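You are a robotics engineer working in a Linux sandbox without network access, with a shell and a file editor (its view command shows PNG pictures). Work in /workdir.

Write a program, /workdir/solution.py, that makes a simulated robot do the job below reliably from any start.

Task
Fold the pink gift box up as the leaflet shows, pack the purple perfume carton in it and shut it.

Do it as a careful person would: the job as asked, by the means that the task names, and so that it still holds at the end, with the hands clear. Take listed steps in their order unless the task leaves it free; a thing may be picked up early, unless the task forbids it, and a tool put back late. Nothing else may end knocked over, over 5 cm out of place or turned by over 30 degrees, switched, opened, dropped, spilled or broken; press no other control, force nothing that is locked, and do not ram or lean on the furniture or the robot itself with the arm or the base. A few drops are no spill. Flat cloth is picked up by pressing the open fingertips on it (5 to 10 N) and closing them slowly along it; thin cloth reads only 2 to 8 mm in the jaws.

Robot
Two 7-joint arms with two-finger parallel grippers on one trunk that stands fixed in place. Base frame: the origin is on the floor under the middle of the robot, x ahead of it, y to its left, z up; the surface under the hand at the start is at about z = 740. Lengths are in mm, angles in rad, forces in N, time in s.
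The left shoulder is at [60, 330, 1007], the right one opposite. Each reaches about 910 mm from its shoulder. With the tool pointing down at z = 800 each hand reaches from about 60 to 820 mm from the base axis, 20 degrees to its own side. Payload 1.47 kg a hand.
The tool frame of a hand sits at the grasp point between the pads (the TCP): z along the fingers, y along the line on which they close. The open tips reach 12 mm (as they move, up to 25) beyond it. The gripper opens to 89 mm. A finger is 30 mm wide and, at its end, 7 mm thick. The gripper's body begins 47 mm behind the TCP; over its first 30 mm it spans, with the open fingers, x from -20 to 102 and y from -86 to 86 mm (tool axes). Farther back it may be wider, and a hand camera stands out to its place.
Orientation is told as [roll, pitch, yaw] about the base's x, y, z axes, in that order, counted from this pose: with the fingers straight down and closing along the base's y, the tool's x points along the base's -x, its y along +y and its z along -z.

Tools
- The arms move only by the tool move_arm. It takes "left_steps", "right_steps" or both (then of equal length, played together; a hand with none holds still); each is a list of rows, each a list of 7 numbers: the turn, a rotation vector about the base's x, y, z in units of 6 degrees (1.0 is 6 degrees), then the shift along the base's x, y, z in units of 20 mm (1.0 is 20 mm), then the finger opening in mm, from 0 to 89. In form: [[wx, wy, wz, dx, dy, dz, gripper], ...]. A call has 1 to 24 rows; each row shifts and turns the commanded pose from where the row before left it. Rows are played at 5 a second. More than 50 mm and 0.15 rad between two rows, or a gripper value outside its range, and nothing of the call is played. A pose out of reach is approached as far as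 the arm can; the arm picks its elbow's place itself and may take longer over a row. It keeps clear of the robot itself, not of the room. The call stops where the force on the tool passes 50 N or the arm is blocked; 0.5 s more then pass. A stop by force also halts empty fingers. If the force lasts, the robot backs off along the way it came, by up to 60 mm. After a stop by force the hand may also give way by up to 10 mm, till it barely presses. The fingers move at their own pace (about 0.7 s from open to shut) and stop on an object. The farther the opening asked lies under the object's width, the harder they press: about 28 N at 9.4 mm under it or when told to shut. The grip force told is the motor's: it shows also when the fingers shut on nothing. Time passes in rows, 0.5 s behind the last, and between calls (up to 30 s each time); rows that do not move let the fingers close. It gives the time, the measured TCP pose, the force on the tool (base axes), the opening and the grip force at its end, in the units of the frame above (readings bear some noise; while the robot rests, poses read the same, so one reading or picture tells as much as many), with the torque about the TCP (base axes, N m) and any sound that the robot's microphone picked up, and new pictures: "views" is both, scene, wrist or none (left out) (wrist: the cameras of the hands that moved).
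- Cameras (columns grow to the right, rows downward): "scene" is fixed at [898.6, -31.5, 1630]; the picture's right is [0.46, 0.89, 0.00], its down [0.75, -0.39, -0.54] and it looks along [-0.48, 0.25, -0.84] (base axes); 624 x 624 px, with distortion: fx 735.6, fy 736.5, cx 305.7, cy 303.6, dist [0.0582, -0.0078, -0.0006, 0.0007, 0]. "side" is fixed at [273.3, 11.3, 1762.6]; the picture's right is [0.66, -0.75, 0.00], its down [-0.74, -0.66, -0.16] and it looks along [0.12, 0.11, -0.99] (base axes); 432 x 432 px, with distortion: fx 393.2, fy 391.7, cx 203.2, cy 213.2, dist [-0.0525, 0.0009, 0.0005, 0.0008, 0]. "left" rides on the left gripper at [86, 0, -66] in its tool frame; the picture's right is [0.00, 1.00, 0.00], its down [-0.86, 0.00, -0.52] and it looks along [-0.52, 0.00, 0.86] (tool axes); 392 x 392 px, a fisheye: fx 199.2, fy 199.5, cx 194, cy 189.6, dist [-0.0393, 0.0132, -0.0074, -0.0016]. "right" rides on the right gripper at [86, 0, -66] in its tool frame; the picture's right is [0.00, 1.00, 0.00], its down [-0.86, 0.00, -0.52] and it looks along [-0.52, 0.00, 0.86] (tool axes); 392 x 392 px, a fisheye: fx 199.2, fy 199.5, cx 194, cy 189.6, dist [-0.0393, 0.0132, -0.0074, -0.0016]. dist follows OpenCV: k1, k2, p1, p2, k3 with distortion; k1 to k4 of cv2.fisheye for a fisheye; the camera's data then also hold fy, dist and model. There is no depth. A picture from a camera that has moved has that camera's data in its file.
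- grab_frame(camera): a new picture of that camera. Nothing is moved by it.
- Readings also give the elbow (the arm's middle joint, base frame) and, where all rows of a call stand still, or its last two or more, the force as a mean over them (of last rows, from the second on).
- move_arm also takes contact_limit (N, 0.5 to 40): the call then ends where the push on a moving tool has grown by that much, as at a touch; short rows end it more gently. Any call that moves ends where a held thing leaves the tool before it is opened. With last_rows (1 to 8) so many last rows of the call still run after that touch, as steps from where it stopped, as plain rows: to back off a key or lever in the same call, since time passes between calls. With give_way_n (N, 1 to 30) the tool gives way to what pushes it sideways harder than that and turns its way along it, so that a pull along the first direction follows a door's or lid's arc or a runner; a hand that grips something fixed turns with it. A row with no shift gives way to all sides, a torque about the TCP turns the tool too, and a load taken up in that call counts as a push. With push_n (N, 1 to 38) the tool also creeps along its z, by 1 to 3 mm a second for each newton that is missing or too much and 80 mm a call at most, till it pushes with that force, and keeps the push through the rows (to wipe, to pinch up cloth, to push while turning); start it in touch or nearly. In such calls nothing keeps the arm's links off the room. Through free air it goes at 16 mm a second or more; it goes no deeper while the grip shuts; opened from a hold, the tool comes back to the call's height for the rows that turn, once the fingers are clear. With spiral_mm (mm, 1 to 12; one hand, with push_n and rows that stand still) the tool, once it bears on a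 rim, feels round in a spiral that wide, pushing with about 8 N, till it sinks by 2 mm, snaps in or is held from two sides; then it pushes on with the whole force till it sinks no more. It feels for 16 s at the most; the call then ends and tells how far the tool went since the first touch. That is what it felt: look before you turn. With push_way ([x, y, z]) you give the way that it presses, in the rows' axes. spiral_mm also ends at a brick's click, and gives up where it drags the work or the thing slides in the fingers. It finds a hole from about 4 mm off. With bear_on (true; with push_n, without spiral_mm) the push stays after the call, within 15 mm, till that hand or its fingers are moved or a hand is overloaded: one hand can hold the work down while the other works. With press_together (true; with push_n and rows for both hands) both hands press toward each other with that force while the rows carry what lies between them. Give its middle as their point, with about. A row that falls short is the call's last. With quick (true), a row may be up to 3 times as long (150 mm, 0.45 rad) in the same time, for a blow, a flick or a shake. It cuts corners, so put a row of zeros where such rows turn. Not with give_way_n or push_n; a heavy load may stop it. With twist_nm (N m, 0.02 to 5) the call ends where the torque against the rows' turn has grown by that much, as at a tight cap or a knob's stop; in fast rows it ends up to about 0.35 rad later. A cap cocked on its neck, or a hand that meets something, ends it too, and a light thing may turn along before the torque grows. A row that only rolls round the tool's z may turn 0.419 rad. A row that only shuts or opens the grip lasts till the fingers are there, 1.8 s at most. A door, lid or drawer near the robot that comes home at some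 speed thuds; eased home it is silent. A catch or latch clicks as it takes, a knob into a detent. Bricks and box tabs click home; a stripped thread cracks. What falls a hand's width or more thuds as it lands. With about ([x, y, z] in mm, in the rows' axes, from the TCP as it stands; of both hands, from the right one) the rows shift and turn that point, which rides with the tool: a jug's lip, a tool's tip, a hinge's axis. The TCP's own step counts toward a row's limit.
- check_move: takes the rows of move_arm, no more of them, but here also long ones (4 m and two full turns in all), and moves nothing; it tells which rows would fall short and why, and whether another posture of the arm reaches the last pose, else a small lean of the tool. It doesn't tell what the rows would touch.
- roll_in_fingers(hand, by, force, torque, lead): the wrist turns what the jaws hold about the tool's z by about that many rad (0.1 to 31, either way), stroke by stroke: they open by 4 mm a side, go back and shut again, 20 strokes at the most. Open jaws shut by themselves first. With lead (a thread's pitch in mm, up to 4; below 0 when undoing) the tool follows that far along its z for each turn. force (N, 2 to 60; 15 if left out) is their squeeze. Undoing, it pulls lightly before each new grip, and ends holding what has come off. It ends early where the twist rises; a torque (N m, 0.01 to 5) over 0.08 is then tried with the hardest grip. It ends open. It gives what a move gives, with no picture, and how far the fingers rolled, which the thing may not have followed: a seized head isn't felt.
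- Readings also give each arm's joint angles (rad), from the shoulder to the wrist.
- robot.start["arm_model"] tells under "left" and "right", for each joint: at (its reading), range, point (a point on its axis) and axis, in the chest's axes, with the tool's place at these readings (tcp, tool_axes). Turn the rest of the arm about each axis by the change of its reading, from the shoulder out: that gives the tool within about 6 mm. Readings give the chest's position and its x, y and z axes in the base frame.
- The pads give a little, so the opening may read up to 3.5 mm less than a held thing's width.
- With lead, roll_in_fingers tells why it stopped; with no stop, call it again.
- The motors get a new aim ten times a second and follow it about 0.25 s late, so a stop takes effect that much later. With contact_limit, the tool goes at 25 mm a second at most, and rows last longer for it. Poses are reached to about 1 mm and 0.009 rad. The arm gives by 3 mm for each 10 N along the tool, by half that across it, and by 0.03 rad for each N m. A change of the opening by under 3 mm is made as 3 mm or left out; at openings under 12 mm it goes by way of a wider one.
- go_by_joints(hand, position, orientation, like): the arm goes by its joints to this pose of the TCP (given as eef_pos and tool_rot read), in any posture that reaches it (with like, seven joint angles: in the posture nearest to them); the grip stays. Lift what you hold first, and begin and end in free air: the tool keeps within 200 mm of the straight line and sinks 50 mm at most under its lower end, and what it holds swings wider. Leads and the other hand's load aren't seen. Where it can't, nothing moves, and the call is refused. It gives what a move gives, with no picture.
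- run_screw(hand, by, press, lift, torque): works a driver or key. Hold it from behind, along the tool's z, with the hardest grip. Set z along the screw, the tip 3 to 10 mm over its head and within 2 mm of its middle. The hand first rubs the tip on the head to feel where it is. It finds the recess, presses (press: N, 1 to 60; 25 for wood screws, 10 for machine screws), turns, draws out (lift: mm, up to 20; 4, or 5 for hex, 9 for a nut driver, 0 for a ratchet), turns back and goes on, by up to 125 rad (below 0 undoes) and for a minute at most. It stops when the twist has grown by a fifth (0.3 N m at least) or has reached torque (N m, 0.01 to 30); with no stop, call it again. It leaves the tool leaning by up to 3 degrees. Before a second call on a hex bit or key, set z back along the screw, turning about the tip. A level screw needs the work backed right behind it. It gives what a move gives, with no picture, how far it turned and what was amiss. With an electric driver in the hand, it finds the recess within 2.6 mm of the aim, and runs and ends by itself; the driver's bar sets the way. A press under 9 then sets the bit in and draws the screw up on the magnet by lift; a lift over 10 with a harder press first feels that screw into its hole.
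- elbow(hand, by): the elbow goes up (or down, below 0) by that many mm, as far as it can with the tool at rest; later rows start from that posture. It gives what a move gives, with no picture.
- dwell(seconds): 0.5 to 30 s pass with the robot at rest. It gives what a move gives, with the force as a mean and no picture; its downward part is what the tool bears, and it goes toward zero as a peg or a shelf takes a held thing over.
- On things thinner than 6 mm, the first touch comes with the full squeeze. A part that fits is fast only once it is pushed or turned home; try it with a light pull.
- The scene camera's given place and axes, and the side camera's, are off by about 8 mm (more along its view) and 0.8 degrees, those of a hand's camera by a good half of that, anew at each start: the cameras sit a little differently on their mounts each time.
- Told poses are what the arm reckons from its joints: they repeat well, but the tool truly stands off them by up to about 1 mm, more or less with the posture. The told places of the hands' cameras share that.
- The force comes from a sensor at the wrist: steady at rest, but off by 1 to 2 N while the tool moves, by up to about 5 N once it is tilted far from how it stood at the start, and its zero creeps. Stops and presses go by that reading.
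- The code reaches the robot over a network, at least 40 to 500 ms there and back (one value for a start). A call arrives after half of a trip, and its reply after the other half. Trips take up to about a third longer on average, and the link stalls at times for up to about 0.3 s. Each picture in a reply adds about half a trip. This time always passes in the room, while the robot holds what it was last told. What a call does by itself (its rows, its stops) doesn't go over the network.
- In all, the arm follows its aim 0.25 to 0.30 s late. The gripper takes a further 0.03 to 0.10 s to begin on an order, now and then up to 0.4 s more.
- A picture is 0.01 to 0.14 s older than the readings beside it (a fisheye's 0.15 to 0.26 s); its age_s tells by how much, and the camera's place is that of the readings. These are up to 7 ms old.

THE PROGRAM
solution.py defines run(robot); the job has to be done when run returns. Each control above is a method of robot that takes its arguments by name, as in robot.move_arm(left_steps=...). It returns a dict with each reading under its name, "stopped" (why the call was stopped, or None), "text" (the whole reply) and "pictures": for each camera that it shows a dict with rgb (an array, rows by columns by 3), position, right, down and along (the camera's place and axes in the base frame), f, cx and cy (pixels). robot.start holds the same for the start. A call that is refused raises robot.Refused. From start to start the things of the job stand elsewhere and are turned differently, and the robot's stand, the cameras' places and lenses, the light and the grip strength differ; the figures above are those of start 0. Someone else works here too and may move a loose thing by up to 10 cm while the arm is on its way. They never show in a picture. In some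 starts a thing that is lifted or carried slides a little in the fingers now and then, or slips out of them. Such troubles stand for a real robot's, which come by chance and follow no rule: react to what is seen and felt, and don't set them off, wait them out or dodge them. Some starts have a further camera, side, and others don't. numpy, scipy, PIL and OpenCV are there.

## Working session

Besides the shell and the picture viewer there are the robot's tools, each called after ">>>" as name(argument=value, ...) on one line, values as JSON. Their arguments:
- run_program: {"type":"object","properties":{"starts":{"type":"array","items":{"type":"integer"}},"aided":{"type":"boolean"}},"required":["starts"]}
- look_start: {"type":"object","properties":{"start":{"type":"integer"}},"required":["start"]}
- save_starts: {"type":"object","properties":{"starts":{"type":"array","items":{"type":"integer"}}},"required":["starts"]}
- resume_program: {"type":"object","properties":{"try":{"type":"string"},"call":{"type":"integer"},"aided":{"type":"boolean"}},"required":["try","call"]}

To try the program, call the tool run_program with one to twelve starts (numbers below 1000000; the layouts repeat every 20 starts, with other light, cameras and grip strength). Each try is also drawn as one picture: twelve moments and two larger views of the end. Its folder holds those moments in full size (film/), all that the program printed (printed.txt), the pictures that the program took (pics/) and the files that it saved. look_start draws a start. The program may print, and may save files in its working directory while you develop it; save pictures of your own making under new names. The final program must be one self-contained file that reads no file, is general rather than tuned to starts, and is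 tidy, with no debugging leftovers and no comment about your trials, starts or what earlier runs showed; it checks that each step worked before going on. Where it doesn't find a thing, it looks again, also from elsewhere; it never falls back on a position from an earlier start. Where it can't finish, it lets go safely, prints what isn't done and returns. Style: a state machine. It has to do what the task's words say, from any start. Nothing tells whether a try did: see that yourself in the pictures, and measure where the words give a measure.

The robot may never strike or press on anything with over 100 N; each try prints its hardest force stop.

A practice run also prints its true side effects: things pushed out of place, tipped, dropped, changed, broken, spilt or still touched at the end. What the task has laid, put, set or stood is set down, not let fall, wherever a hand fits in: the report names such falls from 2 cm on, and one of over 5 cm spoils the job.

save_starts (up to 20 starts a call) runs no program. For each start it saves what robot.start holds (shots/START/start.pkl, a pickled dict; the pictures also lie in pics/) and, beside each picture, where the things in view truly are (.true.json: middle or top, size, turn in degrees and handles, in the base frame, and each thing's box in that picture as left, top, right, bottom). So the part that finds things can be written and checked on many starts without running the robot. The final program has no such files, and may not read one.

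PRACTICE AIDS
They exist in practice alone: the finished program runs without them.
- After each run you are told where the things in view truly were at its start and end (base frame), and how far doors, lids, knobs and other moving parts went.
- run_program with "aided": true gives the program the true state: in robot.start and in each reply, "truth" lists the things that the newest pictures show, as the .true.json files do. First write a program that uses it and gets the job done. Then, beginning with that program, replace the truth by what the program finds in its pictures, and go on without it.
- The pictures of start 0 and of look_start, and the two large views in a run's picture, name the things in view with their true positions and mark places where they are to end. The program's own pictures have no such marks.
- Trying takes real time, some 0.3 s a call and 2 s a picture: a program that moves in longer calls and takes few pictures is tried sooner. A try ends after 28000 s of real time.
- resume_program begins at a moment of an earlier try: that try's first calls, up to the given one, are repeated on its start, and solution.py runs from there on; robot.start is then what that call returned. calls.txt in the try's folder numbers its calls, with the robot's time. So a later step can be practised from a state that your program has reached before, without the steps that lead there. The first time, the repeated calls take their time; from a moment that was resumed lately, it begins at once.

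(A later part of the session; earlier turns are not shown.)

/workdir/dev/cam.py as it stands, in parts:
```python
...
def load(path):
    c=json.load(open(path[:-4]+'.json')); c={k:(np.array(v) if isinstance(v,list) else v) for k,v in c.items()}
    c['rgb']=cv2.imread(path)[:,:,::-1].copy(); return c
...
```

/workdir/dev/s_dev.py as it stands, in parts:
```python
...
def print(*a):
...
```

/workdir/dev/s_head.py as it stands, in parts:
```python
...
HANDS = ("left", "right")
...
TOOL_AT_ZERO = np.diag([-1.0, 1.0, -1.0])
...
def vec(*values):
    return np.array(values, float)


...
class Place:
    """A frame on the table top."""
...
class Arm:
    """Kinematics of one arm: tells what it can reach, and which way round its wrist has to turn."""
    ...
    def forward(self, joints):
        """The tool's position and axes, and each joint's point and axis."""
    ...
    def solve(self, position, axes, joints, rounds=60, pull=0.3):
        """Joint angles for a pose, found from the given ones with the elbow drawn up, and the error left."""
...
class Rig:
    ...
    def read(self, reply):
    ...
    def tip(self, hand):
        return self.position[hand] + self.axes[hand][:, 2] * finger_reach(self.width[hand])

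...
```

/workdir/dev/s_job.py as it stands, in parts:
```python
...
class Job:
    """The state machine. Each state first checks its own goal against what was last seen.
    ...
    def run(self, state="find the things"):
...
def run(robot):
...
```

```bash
        self.peel("right", (30, -HALF_WIDTH - WALL), -Y, X, 2 * HALF_WIDTH + WALL, 13,
                  ((1.5, 4, 10), (15, 5, 10), (30, 5, 10), (44, 5, 10)))
        height = self.rig.tip("right")[2] - TABLE
        self.rig.move("right", self.by("right", (0, -60, -0.4 * height)), mm=10)
        self.rig.move("right", self.by("right", (0, -20, 80)))
        self.withdraw("left")

    def raise_lid(self):
        """Holds the base, slips a finger under the tuck flap and swings lid and back wall up and over."""
        rig = self.rig
        if self.folds["back"] > 35:
            return "move to the work place"
        if self.folds["back"] < 5:
            return "crease the back wall"
        self.hold("right", HOLD_BASE)
        box = self.box
        self.expect({"back": 51})
        rig.travel("left", under_tuck(box, -160, 120))
        rig.move("left", under_tuck(box, -112, 15), settle=1)
        rig.move("left", [under_tuck(box, -105, 6), under_tuck(box, -72, 6), behind_tuck(box, 13)], mm=10)
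        rig.move("left", [behind_tuck(box, angle) for angle in steps(13, 118, 18)], settle=2)
        rig.move("left", [behind_tuck(box, angle) for angle in steps(118, 40, 8)])
        rig.move("left", self.by("left", (-90, 0, 30)))
        self.withdraw("right")

    def move_blank(self):
        """Takes the blank by its lid to the place where both hands reach all of it."""
        start, work = self.box, self.work
        if start.near(work, 15, 5):
            return "fold the back wall"
        angle = self.pinch_lid()
        self.confirm()
        self.box = start
        self.expect({"back": angle})
        steep = max(angle, 72)
        self.swing_lid(angle, steep)
        yaw = nearest(start.yaw, work.yaw)
        stations = [(start.x, start.y, yaw), *steps((start.x, start.y, yaw), (start.x, work.y, work.yaw), 6),
                    (work.x, work.y, work.yaw)]
        way = [lid_corner(Place(*station, lift=4), steep) for station in stations]
        self.box = work
        self.rig.move("left", way + [lid_corner(work, steep)], mm=12, rad=0.06, carrying=True)
        self.swing_lid(steep, angle)
        self.release_lid(angle)

    def fold_back_wall(self):
        """Folds the back wall nearly flat onto the base, so that it springs back to upright."""
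        rig = self.rig
        if self.folds["back"] > 80:
            return "fold the front wall"
        if not self.box.near(self.work, 30, 10):
            return "move to the work place"
        box = self.box
        angle = self.pinch_lid()
        self.confirm()
        self.box = box
        self.expect({"back": 90, "left back ear": -30, "right back ear": -30})
        self.swing_lid(angle, 140, loaded=True)
        rig.travel("right", box.pose((50, 50, 130), lean(5, 12), X))
        rig.move("right", on_back_wall(box, 137, gap=10))
        rig.move("right", [on_back_wall(box, angle) for angle in (137, 142, 146)], loaded=True)
        self.swing_lid(140, 152, loaded=True)
        rig.move("right", [on_back_wall(box, angle) for angle in (150, 154, 158)], settle=1, loaded=True)
        rig.press_down("right", 28, slant=0.2, rows=16, drift=box.axes @ vec(0, -7, 0))
        rig.move("right", [self.by("right", (0, 15, 45)), self.by("right", (60, 50, 140))], mm=15)
        rig.move("right", box.pose((260, 0, 220), -Z, X))
        self.swing_lid(152, 90)
        self.release_lid(90)

    def fold_front_wall(self):
        """Tips the box back to get a finger under the front wall, then folds that wall nearly flat."""
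        rig = self.rig
        if self.folds["front"] > 72:
            return "fold the right ears"
        if not self.box.near(self.work, 35, 12):
            return "move to the work place"
        box = self.box

        def at_front_edge(y, z):
            return box.pose((40, y, z), lean(y=-52), X)

        if self.folds["front"] < 20:
            angle = self.pinch_lid()
            self.confirm()
            self.box = box
            rig.travel("right", at_front_edge(-150, 40))
            self.swing_lid(angle, angle - 30)
            rig.move("right", at_front_edge(-125, 9), settle=1)
            rig.move("right", at_front_edge(-83, 6.5), mm=10)
            self.swing_lid(angle - 30, angle - 12)
            self.release_lid(angle - 12)
            rig.move("left", self.by("left", (-30, -100, 20), opening=0))
            self.box = Place(*box.world((0, 3, 0))[:2], box.yaw)
            self.expect({"front": 25})
        rig.travel("left", hold_pose(self.box, HOLD_FROM_LEFT, 0, (-44, -39, 150)))
        rig.move("left", hold_pose(self.box, HOLD_FROM_LEFT, 0, (0, -14, 38)), settle=1)
        rig.move("left", hold_pose(self.box, HOLD_FROM_LEFT, CARD + 1), mm=4, settle=1)
        rig.press_down("left", HOLD_FROM_LEFT.force, bear_on=True)
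        self.confirm()
        box = self.box
        if self.folds["front"] < 12:
            raise Setback("the finger is not under the front wall")
        if rig.tip("right")[2] > TABLE + 50:
            rig.travel("right", at_front_edge(-150, 40))
            rig.move("right", at_front_edge(-125, 9))
        self.expect({"front": 92, "left front ear": -40, "right front ear": -40})
        rig.move("right", [on_front_wall(box, angle) for angle in steps(35, 156, 20)], settle=1, loaded=True)
        rig.press_down("right", 28, slant=0.2, rows=16, drift=box.axes @ vec(0, 6, 0))
        way = [on_front_wall(box, angle) for angle in steps(156, 70, 5)]
        rig.move("right", way + [box.pose((60, -150, 100), lean(y=-40), X)])
        self.withdraw("left")

    def fold_ears(self, hand, following):
        """Sweeps each ear in until it lies against its wall, from where it springs back to square."""
        rig, s = self.rig, SIDE[hand]
        ears = [(end, name) for end, name in ((1, f"{hand} back ear"), (-1, f"{hand} front ear"))
                if self.folds[name] < 65]
        if not ears:
            return following
        self.hold(OTHER[hand], Hold((-s * 12, -3), lean(x=-s * 15), -Y, 22))
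        box = self.box
        for end, name in ears:
            first = -60 if self.folds[name] < 20 else -10
            self.expect({name: 85})
            rig.travel(hand, on_ear(box, s, end, first, 10, (s * 110, end * 10, 70)))
            rig.move(hand, [on_ear(box, s, end, first, 10, (s * 10, end * 15, 50)), on_ear(box, s, end, first, 10)],
                     mm=25)
            rig.move(hand, [on_ear(box, s, end, angle) for angle in steps(first, 168, 17)], settle=2)
            way = [on_ear(box, s, end, angle) for angle in (140, 120, 100, 80)]
            rig.move(hand, way + [on_ear(box, s, end, 80, 0, (s * 60, 0, 55))])
        self.withdraw(OTHER[hand])

    def fold_side(self, hand, following):
        """Raises a side wall, and rolls its inner wall over the ears until the tabs sit in their slots."""
        s = SIDE[hand]
        wall, top, inner = (f"{hand} {part}" for part in ("wall", "top", "inner"))
        if hand in self.locked and self.folds[wall] > 80 and self.folds[top] + self.folds[inner] > 150:
            return following
        self.hold(OTHER[hand], Hold((-s * 42, -3), lean(x=-s * 22), -s * X, 22))
        if self.folds[wall] < 25:
            if not self.locked:
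                self.seat_ears(hand)
            for _ in range(3):
                if self.folds[inner] > 14:
                    break
                self.expect({inner: 25})
                self.peel(hand, (s * 204.6, 0), X * s, Y, 55, 7, ((6, 4, 7), (20, 4, 8), (40, 5, 9), (60, 5, 9)))
                self.rig.move(hand, [self.by(hand, (s * 20, 0, 2)), self.by(hand, (s * 50, 0, -2))], mm=12)
                self.rig.move(hand, self.by(hand, (0, 0, 70)))
                self.rest(hand)
                self.confirm()
            if self.folds[inner] <= 14:
                raise Setback("the inner wall's edge does not come up")
            self.expect({wall: 40, inner: 24})
            self.raise_side(hand)
            self.rest(hand)
            self.confirm()
            if self.folds[wall] < 25:
                raise Setback("the side wall has not stayed up")
        self.expect({wall: 90, top: 93, inner: 87})
        self.roll_in(hand)

    def seat_ears(self, hand):
        """Presses both ears down and draws them together, which brings the long walls upright."""
        rig, s = self.rig, SIDE[hand]

        def pose(height, opening):
            return self.box.pose((s * 92, 0, height), lean(x=s * 10), X * s, opening)

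        rig.travel(hand, pose(110, 80))
        rig.move(hand, pose(64, 80), settle=1)
        rig.move(hand, pose(51, 80), mm=4, settle=2, loaded=True)
        rig.move(hand, [pose(*step) for step in np.linspace((51, 76), (47.5, 52), 7)], settle=2, loaded=True)
        rig.move(hand, [pose(70, 52), pose(120, 52)], mm=15)

    def raise_side(self, hand):
        """Scoops up the inner wall and leads it in a loose grip, so that the outer wall folds at its foot."""
        rig, box, s = self.rig, self.box, SIDE[hand]
        rig.travel(hand, scoop_pose(box, s, 260, 110, 50, 42))
        rig.move(hand, scoop_pose(box, s, 222, 25, 50, 42), settle=2)
        rig.move(hand, [scoop_pose(box, s, x, 6, 50, 42) for x in (212, 188)], mm=8)
        rig.move(hand, round_inner_wall(box, s, 10, 52, 42, below=1.5), mm=6)
        rig.move(hand, [round_inner_wall(box, s, 10, 52, opening, below=min(4, 1.5 + (42 - opening) / 12))
                        for opening in (34, 26, 18, 12, 8)], settle=2)
        rig.move(hand, [round_inner_wall(box, s, wall, np.interp(wall, (10, 50, 96), (52, 70, 88)),
                                         radius=np.interp(wall, (10, 96), (24, 29)))
                        for wall in steps(10, 96, 17)], settle=2, loaded=True)
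        rig.move(hand, [round_inner_wall(box, s, wall, slope, radius=30) for wall, slope in steps((96, 88), (50, 76), 6)])
        rig.move(hand, round_inner_wall(box, s, 50, 76, 30, radius=30, below=15), settle=2)
        rig.move(hand, [round_inner_wall(box, s, 50, 76, 30, radius=75, below=15), scoop_pose(box, s, 250, 130, 90, 30)])

    def roll_in(self, hand):
        rig, s = self.rig, SIDE[hand]

        def fork(*pose):
            return fork_pose(self.box, s, *pose)

        # Shut fingers push the wall upright and wipe over it, close to the crease, so that its top folds first.
        rig.travel(hand, fork(240, 130))
        rig.move(hand, [fork(185, 100, 0, 8), fork(175, 55, 0, 10)], settle=1)
        rig.move(hand, [fork(152, 55, 0, 10), fork(128, 66, 0, 8), fork(108, 70, 0, 4)], mm=8)
        wipe = ((95, 70.6), (89, 67.7), (85.5, 64.4), (79, 61.6), (72, 57.8), (71, 53.7), (71, 48.7), (71.7, 43))
        rig.move(hand, [fork(x, z) for x, z in wipe], mm=2.5, settle=1, loaded=True)
        rig.move(hand, [fork(72, 52), fork(76, 64)], mm=5, settle=1)

        # The outer finger keeps the wall upright, while the inner one takes the inner wall down.
        rig.move(hand, [fork(77, 64, opening) for opening in (15, 30, 45, 60)], settle=2)
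        rig.move(hand, fork(77, 64, 60, 25), settle=1)
        stations = ((77, 64, 60, 25), (62, 63, 37, 25), (56, 42, 41, 10), (56, 25, 41, 0), (64, 13, 32, 0))
        for start, end in zip(stations, stations[1:]):
            rig.move(hand, [fork(*step) for step in steps(start, end, 6)], settle=2, loaded=True)

        # With the box free to settle between the fingers, a pinch low down brings the tabs over their slots.
        self.withdraw(OTHER[hand])
        self.rest(OTHER[hand])
        clicks = rig.clicks
        for opening in (24, 15, 0):
            rig.move(hand, fork(min(96 - opening, 89.75 - opening / 2), 10, opening), settle=4, loaded=True)
        if rig.width[hand] > 10.8:
            rig.move(hand, [fork(89.75 - opening / 2 - opening / 8, 12, opening) for opening in (30, 50, 70)], settle=3)
            raise Setback("the inner wall does not go home")
        rig.move(hand, fork(74.75, 10, 30), settle=3)
        rig.move(hand, fork(74.75, 75, 30))

        # A press on the wall's top drives the tabs in.
        rig.move(hand, fork(88, 75), settle=2)
        rig.move(hand, fork(88, 62), settle=1)
        for force in (10, 20, 28):
            rig.press_down(hand, force, slant=0.25)
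        if rig.clicks > clicks or self.box.local(rig.tip(hand))[2] < 57.5:
            self.locked.add(hand)
        self.withdraw(hand, back=80)

    def fold_wing(self, hand, following):
        """Sweeps a lid wing in until it lies against the lid, from where it springs back to square."""
        rig, s, name = self.rig, SIDE[hand], f"{hand} wing"
        if self.folds[name] > 78:
            return following
        self.clamp(OTHER[hand])
        box, lid = self.box, self.lid_angle()
        self.expect({name: 95, "lid": self.folds["lid"]})
        rig.travel(hand, on_wing(box, s, 0, lid, 10, (s * 110, 0, 50)))
        rig.move(hand, [on_wing(box, s, 0, lid, 10, (s * 45, 0, 0)), on_wing(box, s, 0, lid, 10)], mm=25)
        stations = ((0, lid), (30, lid), (90, lid), (150, lid - 5), (180, lid - 12), (180, min(lid - 22, -26)))
        way = [on_wing(box, s, *step) for a, b in zip(stations, stations[1:]) for step in steps(a, b, 6)]
        rig.move(hand, way, settle=2, loaded=True)
        eased = (lid + stations[-1][1]) / 2
        way = [on_wing(box, s, angle, eased) for angle in (160, 140, 120, 100, 80, 60)]
        rig.move(hand, [on_wing(box, s, 180, eased - 5), *way, on_wing(box, s, 60, eased, 50)])
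        rig.move(hand, self.by(hand, (s * 60, -30, 60)))
        self.unclamp(OTHER[hand])

    def lid_angle(self):
        """The lid's angle from upright toward shut."""
        return self.folds["back"] - 90 + self.folds["lid"]

    def fold_tuck(self):
        """Pinches the tuck flap and folds it; the lid is bent back with it, which opens the way for the carton."""
        rig = self.rig
        if self.folds["tuck"] > 30 and self.lid_angle() < -15:
            return "pack the carton"
        self.clamp("right")
        box, lid, tuck = self.box, self.lid_angle(), self.folds["tuck"]
        self.expect({"lid": -29, "tuck": 46})
        rig.travel("left", round_tuck(box, lid, tuck, 60, radius=75))
        rig.move("left", round_tuck(box, lid, tuck, 60, radius=16), mm=20, settle=1)
        self.pinch("left", round_tuck(box, lid, tuck))
        stations = ((lid, tuck), (-35, max(tuck, 35)), (-60, 70), (-60, 92))
        way = [round_tuck(box, *step) for a, b in zip(stations, stations[1:]) for step in steps(a, b, 7)]
        rig.move("left", way, settle=2, loaded=True)
        rig.move("left", [round_tuck(box, *step) for step in steps(stations[-1], (-29, 46), 7)], settle=1)
        rig.move("left", round_tuck(box, -29, 46, 40, radius=15), settle=3)
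        rig.move("left", round_tuck(box, -29, 46, 40, radius=80))
        self.unclamp("right")

    def packed(self):
        x, y, _ = self.box.local(self.carton.origin)
        return abs(x) < 24 and abs(y) < 24 and abs(nearest(self.carton.yaw - self.box.yaw, 0, 180)) < 20

    def pack_carton(self):
        """Carries the carton low over the table, lifts it over the side wall and sets it down on the base."""
        self.seek_carton()
        if self.packed():
            return "shut the lid"
        self.pick_carton()
        box = self.box

        def pose(x, y, height):
            return box.pose((x, y, height), -Z, -X, GRIP)

        self.carry_carton([pose(215, -30, GRIP_HEIGHT + 10)])
        self.confirm_or_set_down()
        box = self.box
        self.carry_carton([pose(185, -30, 88), pose(0, -25, 88), pose(0, -6, 84)])
        self.carry_carton([pose(0, -6, 32)], mm=10)
        self.set_carton_down()
        self.rig.move("right", [self.by("right", (0, 0, 50)), self.by("right", (0, -30, 130))])

    def confirm_or_set_down(self):
        try:
            self.confirm()
        except Setback:
            self.set_carton_down()
            raise

    def shut_lid(self):
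        """Brings the lid down with the tuck flap held bent, so that the flap goes in behind the front wall."""
        rig, box, lid = self.rig, self.box, self.lid_angle()
        if lid > 84:
            return "done"
        self.expect({"lid": 90, "tuck": 88})

        def pushing(angle, pitch, opening):
            return rear_finger(box, on_lid(angle, np.interp(angle, (-20, 10, 40), (5, 22, 38))), pitch, opening)

        behind = on_lid(min(lid, 30), 5, off=18)
        rig.travel("left", rear_finger(box, behind + vec(0, 70), -8, 89))
        rig.move("left", rear_finger(box, behind, -8, 89), mm=20, settle=1)
        rig.move("left", [pushing(angle, np.interp(angle, (20, 57), (-8, -17)), 89)
                          for angle in steps(min(lid, 30), 66, 18)], settle=1)

        # The right fingers back the box up, while the left ones close over the lid's edge and bend the flap in.
        rig.travel("right", behind_back_wall(box, (130, 20, 70)))
        rig.move("right", behind_back_wall(box, (0, 14, 0)), mm=25)
        rig.move("right", behind_back_wall(box), mm=4, settle=1)
        rig.move("left", [pushing(66, -17, opening) for opening in (80, 71, 61)], settle=2)
        for start, end in (((66, 40, 0), (58, 75, 2)), ((58, 75, 2), (54, 114, 4)), ((54, 114, 4), (73, 112, 4))):
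            rig.move("left", [astride_edge(box, *step) for step in steps(start, end, 7)], settle=2, loaded=True)

        # The flap is behind the front wall now; the rear finger alone presses the lid home.
        rig.move("left", [pushing(72, *step) for step in steps((24, 43), (15, 70), 5)], settle=2, loaded=True)
        way = [pushing(*step, 70) for step in steps((72, 15), (86, 8), 5)]
        rig.move("left", way + [pushing(angle, 8, 70) for angle in (88, 90, 92, 93.5)], settle=2, loaded=True)
        rig.move("right", [behind_back_wall(box, (0, 14, 0)), behind_back_wall(box, (130, 20, 70))])
        self.rest("right")
        rig.move("left", [pushing(angle, 8, 70) for angle in steps(92, 50, 11)])
        rig.move("left", self.by("left", (-30, 0, 70)))


def run(robot):
    Job(robot).run()
E
python3 - <<'E'
s=open('/workdir/dev/s_head.py').read()
s=s.replace('''Pose = namedtuple("Pose", "position axes opening")
''','''CARD = 3.0                      # thickness of the card
HINGE = CARD / 2                # height of the creases in the flat blank
HALF_LENGTH, HALF_WIDTH = 93.2, 54.0
WALL, LID = 53.1, 104.6         # from crease to crease
CARTON = (120.0, 52.0, 36.0)
GRIP, GRIP_HEIGHT = 48.0, 18.0  # opening that holds the carton gently, and the fingertips' height on it

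Pose = namedtuple("Pose", "position axes opening")
''')
s=s.replace('''    def push(self, hand, force, way''','''    def raise_elbow(self, hand):
        """Undoes the elbow's drift to the side, where walls may stand."""
        arm = self.arms[hand]
        best = arm.solve(self.position[hand], self.axes[hand], self.joints[hand])[0]
        gain = arm.forward(best)[2][3][2] - arm.forward(self.joints[hand])[2][3][2]
        if gain > 12:
            try:
                self.read(self.robot.elbow(hand=hand, by=float(gain)))
            except self.robot.Refused:
                return
            self.take_stand(hand)

    def push(self, hand, force, way''')
s=s.replace('''        arm, start, joints = self.arms[hand], self.aim[hand], self.joints[hand]
''','''        arm, start, joints = self.arms[hand], self.aim[hand], self.joints[hand]
        if (np.linalg.norm(pose.position - start.position) < 8 and pose.opening == start.opening
                and np.linalg.norm(rotvec(start.axes, pose.axes)) < 0.05):
            return
''')
open('/workdir/dev/s_head.py','w').write(s)
E
cat > dev/s_eyes0.py <<'E'


FLAPS = ["front", "back", "lid", "tuck"] + [f"{h} {p}" for h in HANDS for p in ("front ear", "back ear", "wing", "wall", "top", "inner")]
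class Eyes:
    def __init__(self, robot, rig): self.robot, self.rig = robot, rig
E
cat > dev/s_dev.py <<'E'


# ============================================================================================== DEV HARNESS
import pickle, time, traceback, os
np.set_printoptions(precision=1, suppress=True, linewidth=200)
_log = open("log.txt", "w"); _trace = open("trace.txt", "w"); _rec = open("looks.pkl", "wb")
_t0 = time.time(); G = {"clock": 0, "calls": 0, "job": None, "state": "", "truth": {}}
def print(*a):
    _log.write(f"{G['clock']:4.0f} " + " ".join(str(x) for x in a)[:230] + "\n"); _log.flush()
    _trace.write("# " + " ".join(str(x) for x in a)[:230] + "\n")
NAME = {"front wall": "front", "back wall": "back", "lid": "lid", "tuck flap": "tuck"}
for _h in HANDS:
    NAME.update({f"{_h} {a}": f"{_h} {b}" for a, b in (("front ear", "front ear"), ("back ear", "back ear"), ("lid wing", "wing"), ("outer wall", "wall"), ("wall top", "top"), ("inner wall", "inner"))})
SHORT = {n: (n[0].upper() + {"front ear": "fe", "back ear": "be", "wing": "w", "wall": "A", "top": "B", "inner": "C"}[n.split(" ", 1)[1]] if " " in n else n) for n in NAME.values()}
def things(rep):
    t = rep.get("truth") or []
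    t = t["things"] if isinstance(t, dict) and "things" in t else t
    if isinstance(t, dict): t = [x for v in t.values() for x in (v["things"] if isinstance(v, dict) else v)]
    return {x["name"].replace("pink gift box ", ""): x for x in t}
def true_box(T):
    b = T.get("pink gift box")
    if b is None: return None, {}
    folds = {NAME[n]: x["now"] for n, x in T.items() if n in NAME}
    return Place(*refine_truth(T)), folds
def refine_truth(T):
    b = T["pink gift box"]; return b["centre"][0], b["centre"][1], b["yaw"]
def show(folds, old=None):
    return " ".join(f"{SHORT[n]}={v:.0f}" for n, v in folds.items() if (abs(v) > 1.5 if old is None else abs(v - old.get(n, 0)) > 2.5))
class Spy:
    """Stands between the program and the robot, and logs."""
    def __init__(s, robot):
        s._r = robot; s.Refused = robot.Refused; s.start = dict(robot.start)
        if "arm_model" not in s.start:
            f = pickle.load(open("/workdir/shots/0/start.pkl", "rb")); s.start["arm_model"] = f["arm_model"]
            if "left_eef_pos" not in s.start:
                s.start.update(robot.dwell(seconds=0.5))
    def __getattr__(s, name):
        f = getattr(s._r, name)
        def call(**kw):
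            rep = f(**kw); G["calls"] += 1; G["clock"] = rep.get("clock", G["clock"])
            if name == "grab_frame": G["last"] = things(rep)
            job = G["job"]
            if "left_eef_pos" in rep and job is not None and job.box is not None:
                h = "left" if "left_steps" in kw or kw.get("hand") == "left" else "right"; b = job.box
                def tip(h):
                    R = Rotation.from_euler("xyz", rep[h + "_tool_rot"]).as_matrix() @ TOOL_AT_ZERO
                    return b.local(vec(*rep[h + "_eef_pos"]) + R[:, 2] * finger_reach(rep[h + "_grip_width"]))
                who = [fr.name for fr in traceback.extract_stack() if fr.name not in ("call", "<lambda>", "run", "move", "send", "states_spy")][-2:]
                _trace.write(f"c{G['calls']} {G['clock']:.1f} {'/'.join(who)} {h[0]} {tip(h)} F{vec(*rep[h + '_ft_force']) @ b.axes} w{rep[h + '_grip_width']:.1f} q{np.degrees(rep[h + '_joint angles']).round().astype(int)} | o {tip(OTHER[h])} F{vec(*rep[OTHER[h] + '_ft_force']) @ b.axes}" + (" STOP " + rep["stopped"][:90] if rep.get("stopped") else "") + "\n"); _trace.flush()
            for l in rep.get("text", "").splitlines():
                if l.startswith("heard"): print("  ", l[:80])
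            if rep.get("stopped") and "as was asked" not in rep["stopped"]: print("   stop:", rep["stopped"][:110])
            return rep
        return call
def record(kind, views, **kw):
    pickle.dump(dict(kind=kind, state=G["state"], clock=G["clock"], call=G["calls"], views=[v.raw for v in views], **kw), _rec); _rec.flush()
class Raw:
    pass
def grab(eyes, camera):
    rig = eyes.rig
    rep = eyes.robot.grab_frame(camera=camera)
    v = Raw(); v.raw = dict(camera=camera, pic=rep["pictures"][camera], truth=things(rep), position=dict(rig.position), axes=dict(rig.axes), width=dict(rig.width), elbow=dict(rig.elbow), joints=dict(rig.joints))
    return v
def merged(views):
    T = {}
    for v in views: T.update(v.raw["truth"])
    return T
class TruthEyes:
    def __init__(s, robot, rig): s.robot, s.rig = robot, rig; s.old = {}
    def view(s, camera): return grab(s, camera)
    def find_blank(s, views):
        record("blank", views); return true_box(merged(views))[0]
    def calibrate(s, views, box):
        record("calibrate", views, box=(box.x, box.y, box.yaw)); return true_box(merged(views[-1:]))[0] or box
    def fit_box(s, views, box, folds, unsure):
        T = merged(views)
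        if "pink gift box" not in T or any(n not in [NAME.get(k) for k in T] for n in unsure):
            T = {**grab(s, "scene").raw["truth"], **T}
        record("box", views, box=(box.x, box.y, box.yaw), folds=dict(folds), unsure=set(unsure), truth=T)
        b, f = true_box(T)
        if b is None: return None
        f = {**folds, **f}; tilt = T["pink gift box"]["tilt"]
        print(f"   look c{G['calls']} ({b.x:.0f},{b.y:.0f},{b.yaw:.0f}) d{box.local(b.origin)[:2].round()}" + (f" tilt {tilt}" if tilt else ""), show(f, s.old)); s.old = dict(f)
        return b, f
    def find_carton(s, views):
        T = merged(views); record("carton", views, truth=T); c = T.get("purple perfume carton")
        if c is None: return None
        key = (tuple(c["centre"]), c["yaw"], c["tilt"])
        if key != getattr(s, "c", None): print("   carton", *key)
        s.c = key
        return Place(*c["centre"][:2], c["yaw"])
def run(robot):
    global Eyes
    if MODE == "truth": Eyes = TruthEyes
    elif MODE == "eyes": Eyes = spy_eyes(Eyes)
    job = G["job"] = Job(Spy(robot))
    for name, f in list(job.states.items()):
        def states_spy(name=name, f=f):
            if G["state"] != name: G["state"] = name; print(f"== {name} c{G['calls']} real {time.time() - _t0:.0f}")
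            if name == STOP_AT: return "done"
            return f()
        job.states[name] = states_spy
    try:
        if RESUME: RESUME(job)
        else: job.run()
    except Exception:
        _log.write(traceback.format_exc()); _log.flush()
    _rec.close()
MODE, STOP_AT, RESUME = "truth", None, None
E
cat > dev/build <<'E'
#!/bin/bash
# build [eyes file] [extra python line]
cd /workdir/dev
{ cat s_head.py ${1:-s_eyes.py} s_job.py s_dev.py; echo "$2"; } > /workdir/solution.py
python3 -m py_compile /workdir/solution.py
E
chmod +x dev/build; dev/build s_eyes0.py; wc -l solution.py
```

```text
1268 solution.py
```

```bash
cd /workdir; wc -l dev/s_*.py solution.py; ls runs | tail -5; grep -n "def raise_elbow\|^CARD\|^GRIP" dev/s_head.py
```

```text
   109 dev/s_dev.py
     5 dev/s_eyes0.py
   321 dev/s_head.py
   832 dev/s_job.py
  1268 solution.py
  2535 total
061_start3
062_start0
062_start12
062_start21
062_start35
20:CARD = 3.0                      # thickness of the card
25:GRIP, GRIP_HEIGHT = 48.0, 18.0  # opening that holds the carton gently, and the fingertips' height on it
301:    def raise_elbow(self, hand):
```

```bash
cd /workdir; cat > dev/dry.py <<'E'
import sys, pickle, json, traceback, os
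import numpy as np
os.chdir('/tmp')
src=''.join(open('/workdir/dev/'+f).read() for f in ('s_head.py','s_eyes0.py','s_job.py'))
exec(src)
def truth(i):
    T={}
    for c in ('scene','side','left','right'):
        for t in json.load(open(f'/workdir/shots/{i}/pics/000_{c}.true.json'))['things']: T[t['name']]=t
    return T
class Fake:
    class Refused(Exception): pass
    def __init__(s,i):
        s.start=pickle.load(open(f'/workdir/shots/{i}/start.pkl','rb')); s.rep=dict(s.start); s.rows=0; s.bad={}
        s.arm={h:Arm(s.start['arm_model'][h],vec(0,0,1007)) for h in HANDS}
        s.p={h:vec(*s.start[h+'_eef_pos']) for h in HANDS}; s.R={h:Rotation.from_euler('xyz',s.start[h+'_tool_rot']).as_matrix()@TOOL_AT_ZERO for h in HANDS}
        s.q={h:vec(*s.start[h+'_joint angles']) for h in HANDS}; s.elb=0
    def elbow(s,hand,by): return s.rep
    def move_arm(s,left_steps=None,right_steps=None,**kw):
        h='left' if left_steps else 'right'; rows=np.array(left_steps or right_steps); assert 1<=len(rows)<=24
        who=[f.name for f in traceback.extract_stack() if f.name not in('move','send','run','<lambda>','<module>','move_arm','main')]
        k=3 if kw.get('quick') else 1
        for n,r in enumerate(rows):
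            assert np.linalg.norm(r[:3])*np.radians(6)<=0.15*k and np.linalg.norm(r[3:6])*20<=50*k and 0<=r[6]<=89,(who,r)
            s.p[h]=s.p[h]+r[3:6]*20; s.R[h]=Rotation.from_rotvec(r[:3]*np.radians(6)).as_matrix()@s.R[h]; s.rows+=1
            if n%3==2 or n==len(rows)-1 or k>1:
                s.q[h],e=s.arm[h].solve(s.p[h],s.R[h],s.q[h],rounds=12,pull=0.1)
                if e>0.02: key=h[0]+':'+'/'.join(who[:3]); s.bad[key]=max(s.bad.get(key,(0,))[0],round(e,2)),tuple(int(v) for v in np.degrees(s.q[h]))
                if h=='right':
                    ey=s.arm[h].forward(s.q[h])[2][3][1]
                    if ey<s.elb: s.elb=ey; s.elbw=who[:2]
        s.rows+=2.5
        w=rows[-1][6]
        if w==48: w=52
        if w==0 and any(x in who for x in('pinch',)): w=3.0
        s.rep={**s.rep,h+'_eef_pos':s.p[h],h+'_tool_rot':Rotation.from_matrix(s.R[h]@TOOL_AT_ZERO).as_euler('xyz'),h+'_grip_width':w,h+'_joint angles':s.q[h],h+'_ft_force':vec(9,0,0) if 'push_n' in kw else vec(0,0,0),'stopped':None,'text':''}
        if 'roll_in' in who: s.rep['text']='heard: click'
        return s.rep
def main(i):
    T=truth(i); b=T['pink gift box']; c=T['purple perfume carton']; r=Fake(i); job=Job(r)
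    class E:
        carton=Place(*c['centre'][:2],c['yaw'])
        def view(s,cam): return None
        def find_blank(s,v): return Place(*b['centre'][:2],b['yaw'])
        def calibrate(s,v,box): return box
        def fit_box(s,v,box,folds,unsure): return box,folds
        def find_carton(s,v): return s.carton
    job.eyes=E(); sd=job.set_carton_down
    def down():
        sd(); t=job.rig.tip('right'); a=job.rig.axes['right'][:,0]; job.eyes.carton=Place(t[0],t[1],np.degrees(np.arctan2(a[1],a[0])))
    job.set_carton_down=down
    seq=[]
    for name,f in list(job.states.items()):
        def g(name=name,f=f):
            out=f()
            if not out and name.split()[0] in('clear','turn','move'): seq.append(f"{name.split()[0]}({job.box.x:.0f},{job.box.y:.0f},{job.box.yaw:.0f})" if name[0]!='c' else f'park({job.eyes.carton.x:.0f},{job.eyes.carton.y:.0f})')
            return out
        job.states[name]=g
    job.run(); print(i,b['centre'][:2],b['yaw'],' '.join(seq),f't={r.rows/5:.0f} elbow {r.elb:.0f}',r.elbw)
    for k,v in r.bad.items(): print('    ',k,v)
for i in map(int,sys.argv[1:]): main(i)
E
export OMP_NUM_THREADS=1; (time python3 dev/dry.py 3) 2>&1 | tail -30
```

```text
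Done: the box is folded up, packed and shut.
3 [475.0, 142.0] -97.0 park(500,-251) turn(445,140,-86) move(500,140,-90) t=649 elbow -345 ['take_stock', 'rest']
     l:g/find_things/rest (np.float64(0.08), (2, -21, -7, 138, -2, 62, 173))
     l:g/move_blank/release_lid (np.float64(0.12), (-19, 74, 26, 28, 24, 112, 109))
     l:g/fold_back_wall/pinch_lid (np.float64(0.08), (-13, 86, 34, 4, 17, 121, 115))
     l:g/fold_back_wall/swing_lid (np.float64(3.22), (42, 116, -117, 121, -173, 159, 92))
     l:g/fold_back_wall/release_lid (np.float64(0.22), (29, 116, -123, 115, -171, 165, 95))
     l:take_stock/rest/travel (np.float64(4.26), (2, -16, -6, 133, -2, 62, 173))
     l:g/fold_front_wall/pinch_lid (np.float64(4.85), (173, -86, -105, -1, 146, -93, 173))
     l:g/fold_front_wall/swing_lid (np.float64(2.27), (168, -81, -131, 18, 173, -93, 173))
     l:g/fold_front_wall/release_lid (np.float64(1.83), (163, -64, -152, 43, 173, -85, 173))
     l:g/fold_front_wall (np.float64(1.78), (166, -76, -159, 15, 173, -93, 173))
     l:g/fold_front_wall/travel (np.float64(1.57), (116, 65, -77, 172, 173, 74, 128))
     r:g/fold_ears (np.float64(0.06), (40, 3, 10, 146, 57, 5, 173))
     l:g/fold_ears/withdraw (np.float64(0.1), (58, 0, -47, 127, 20, 50, 173))
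     l:g/fold_side/roll_in (np.float64(0.22), (62, 22, -48, 130, 27, 37, 173))

real	0m9.207s
user	0m8.874s
sys	0m0.140s
```

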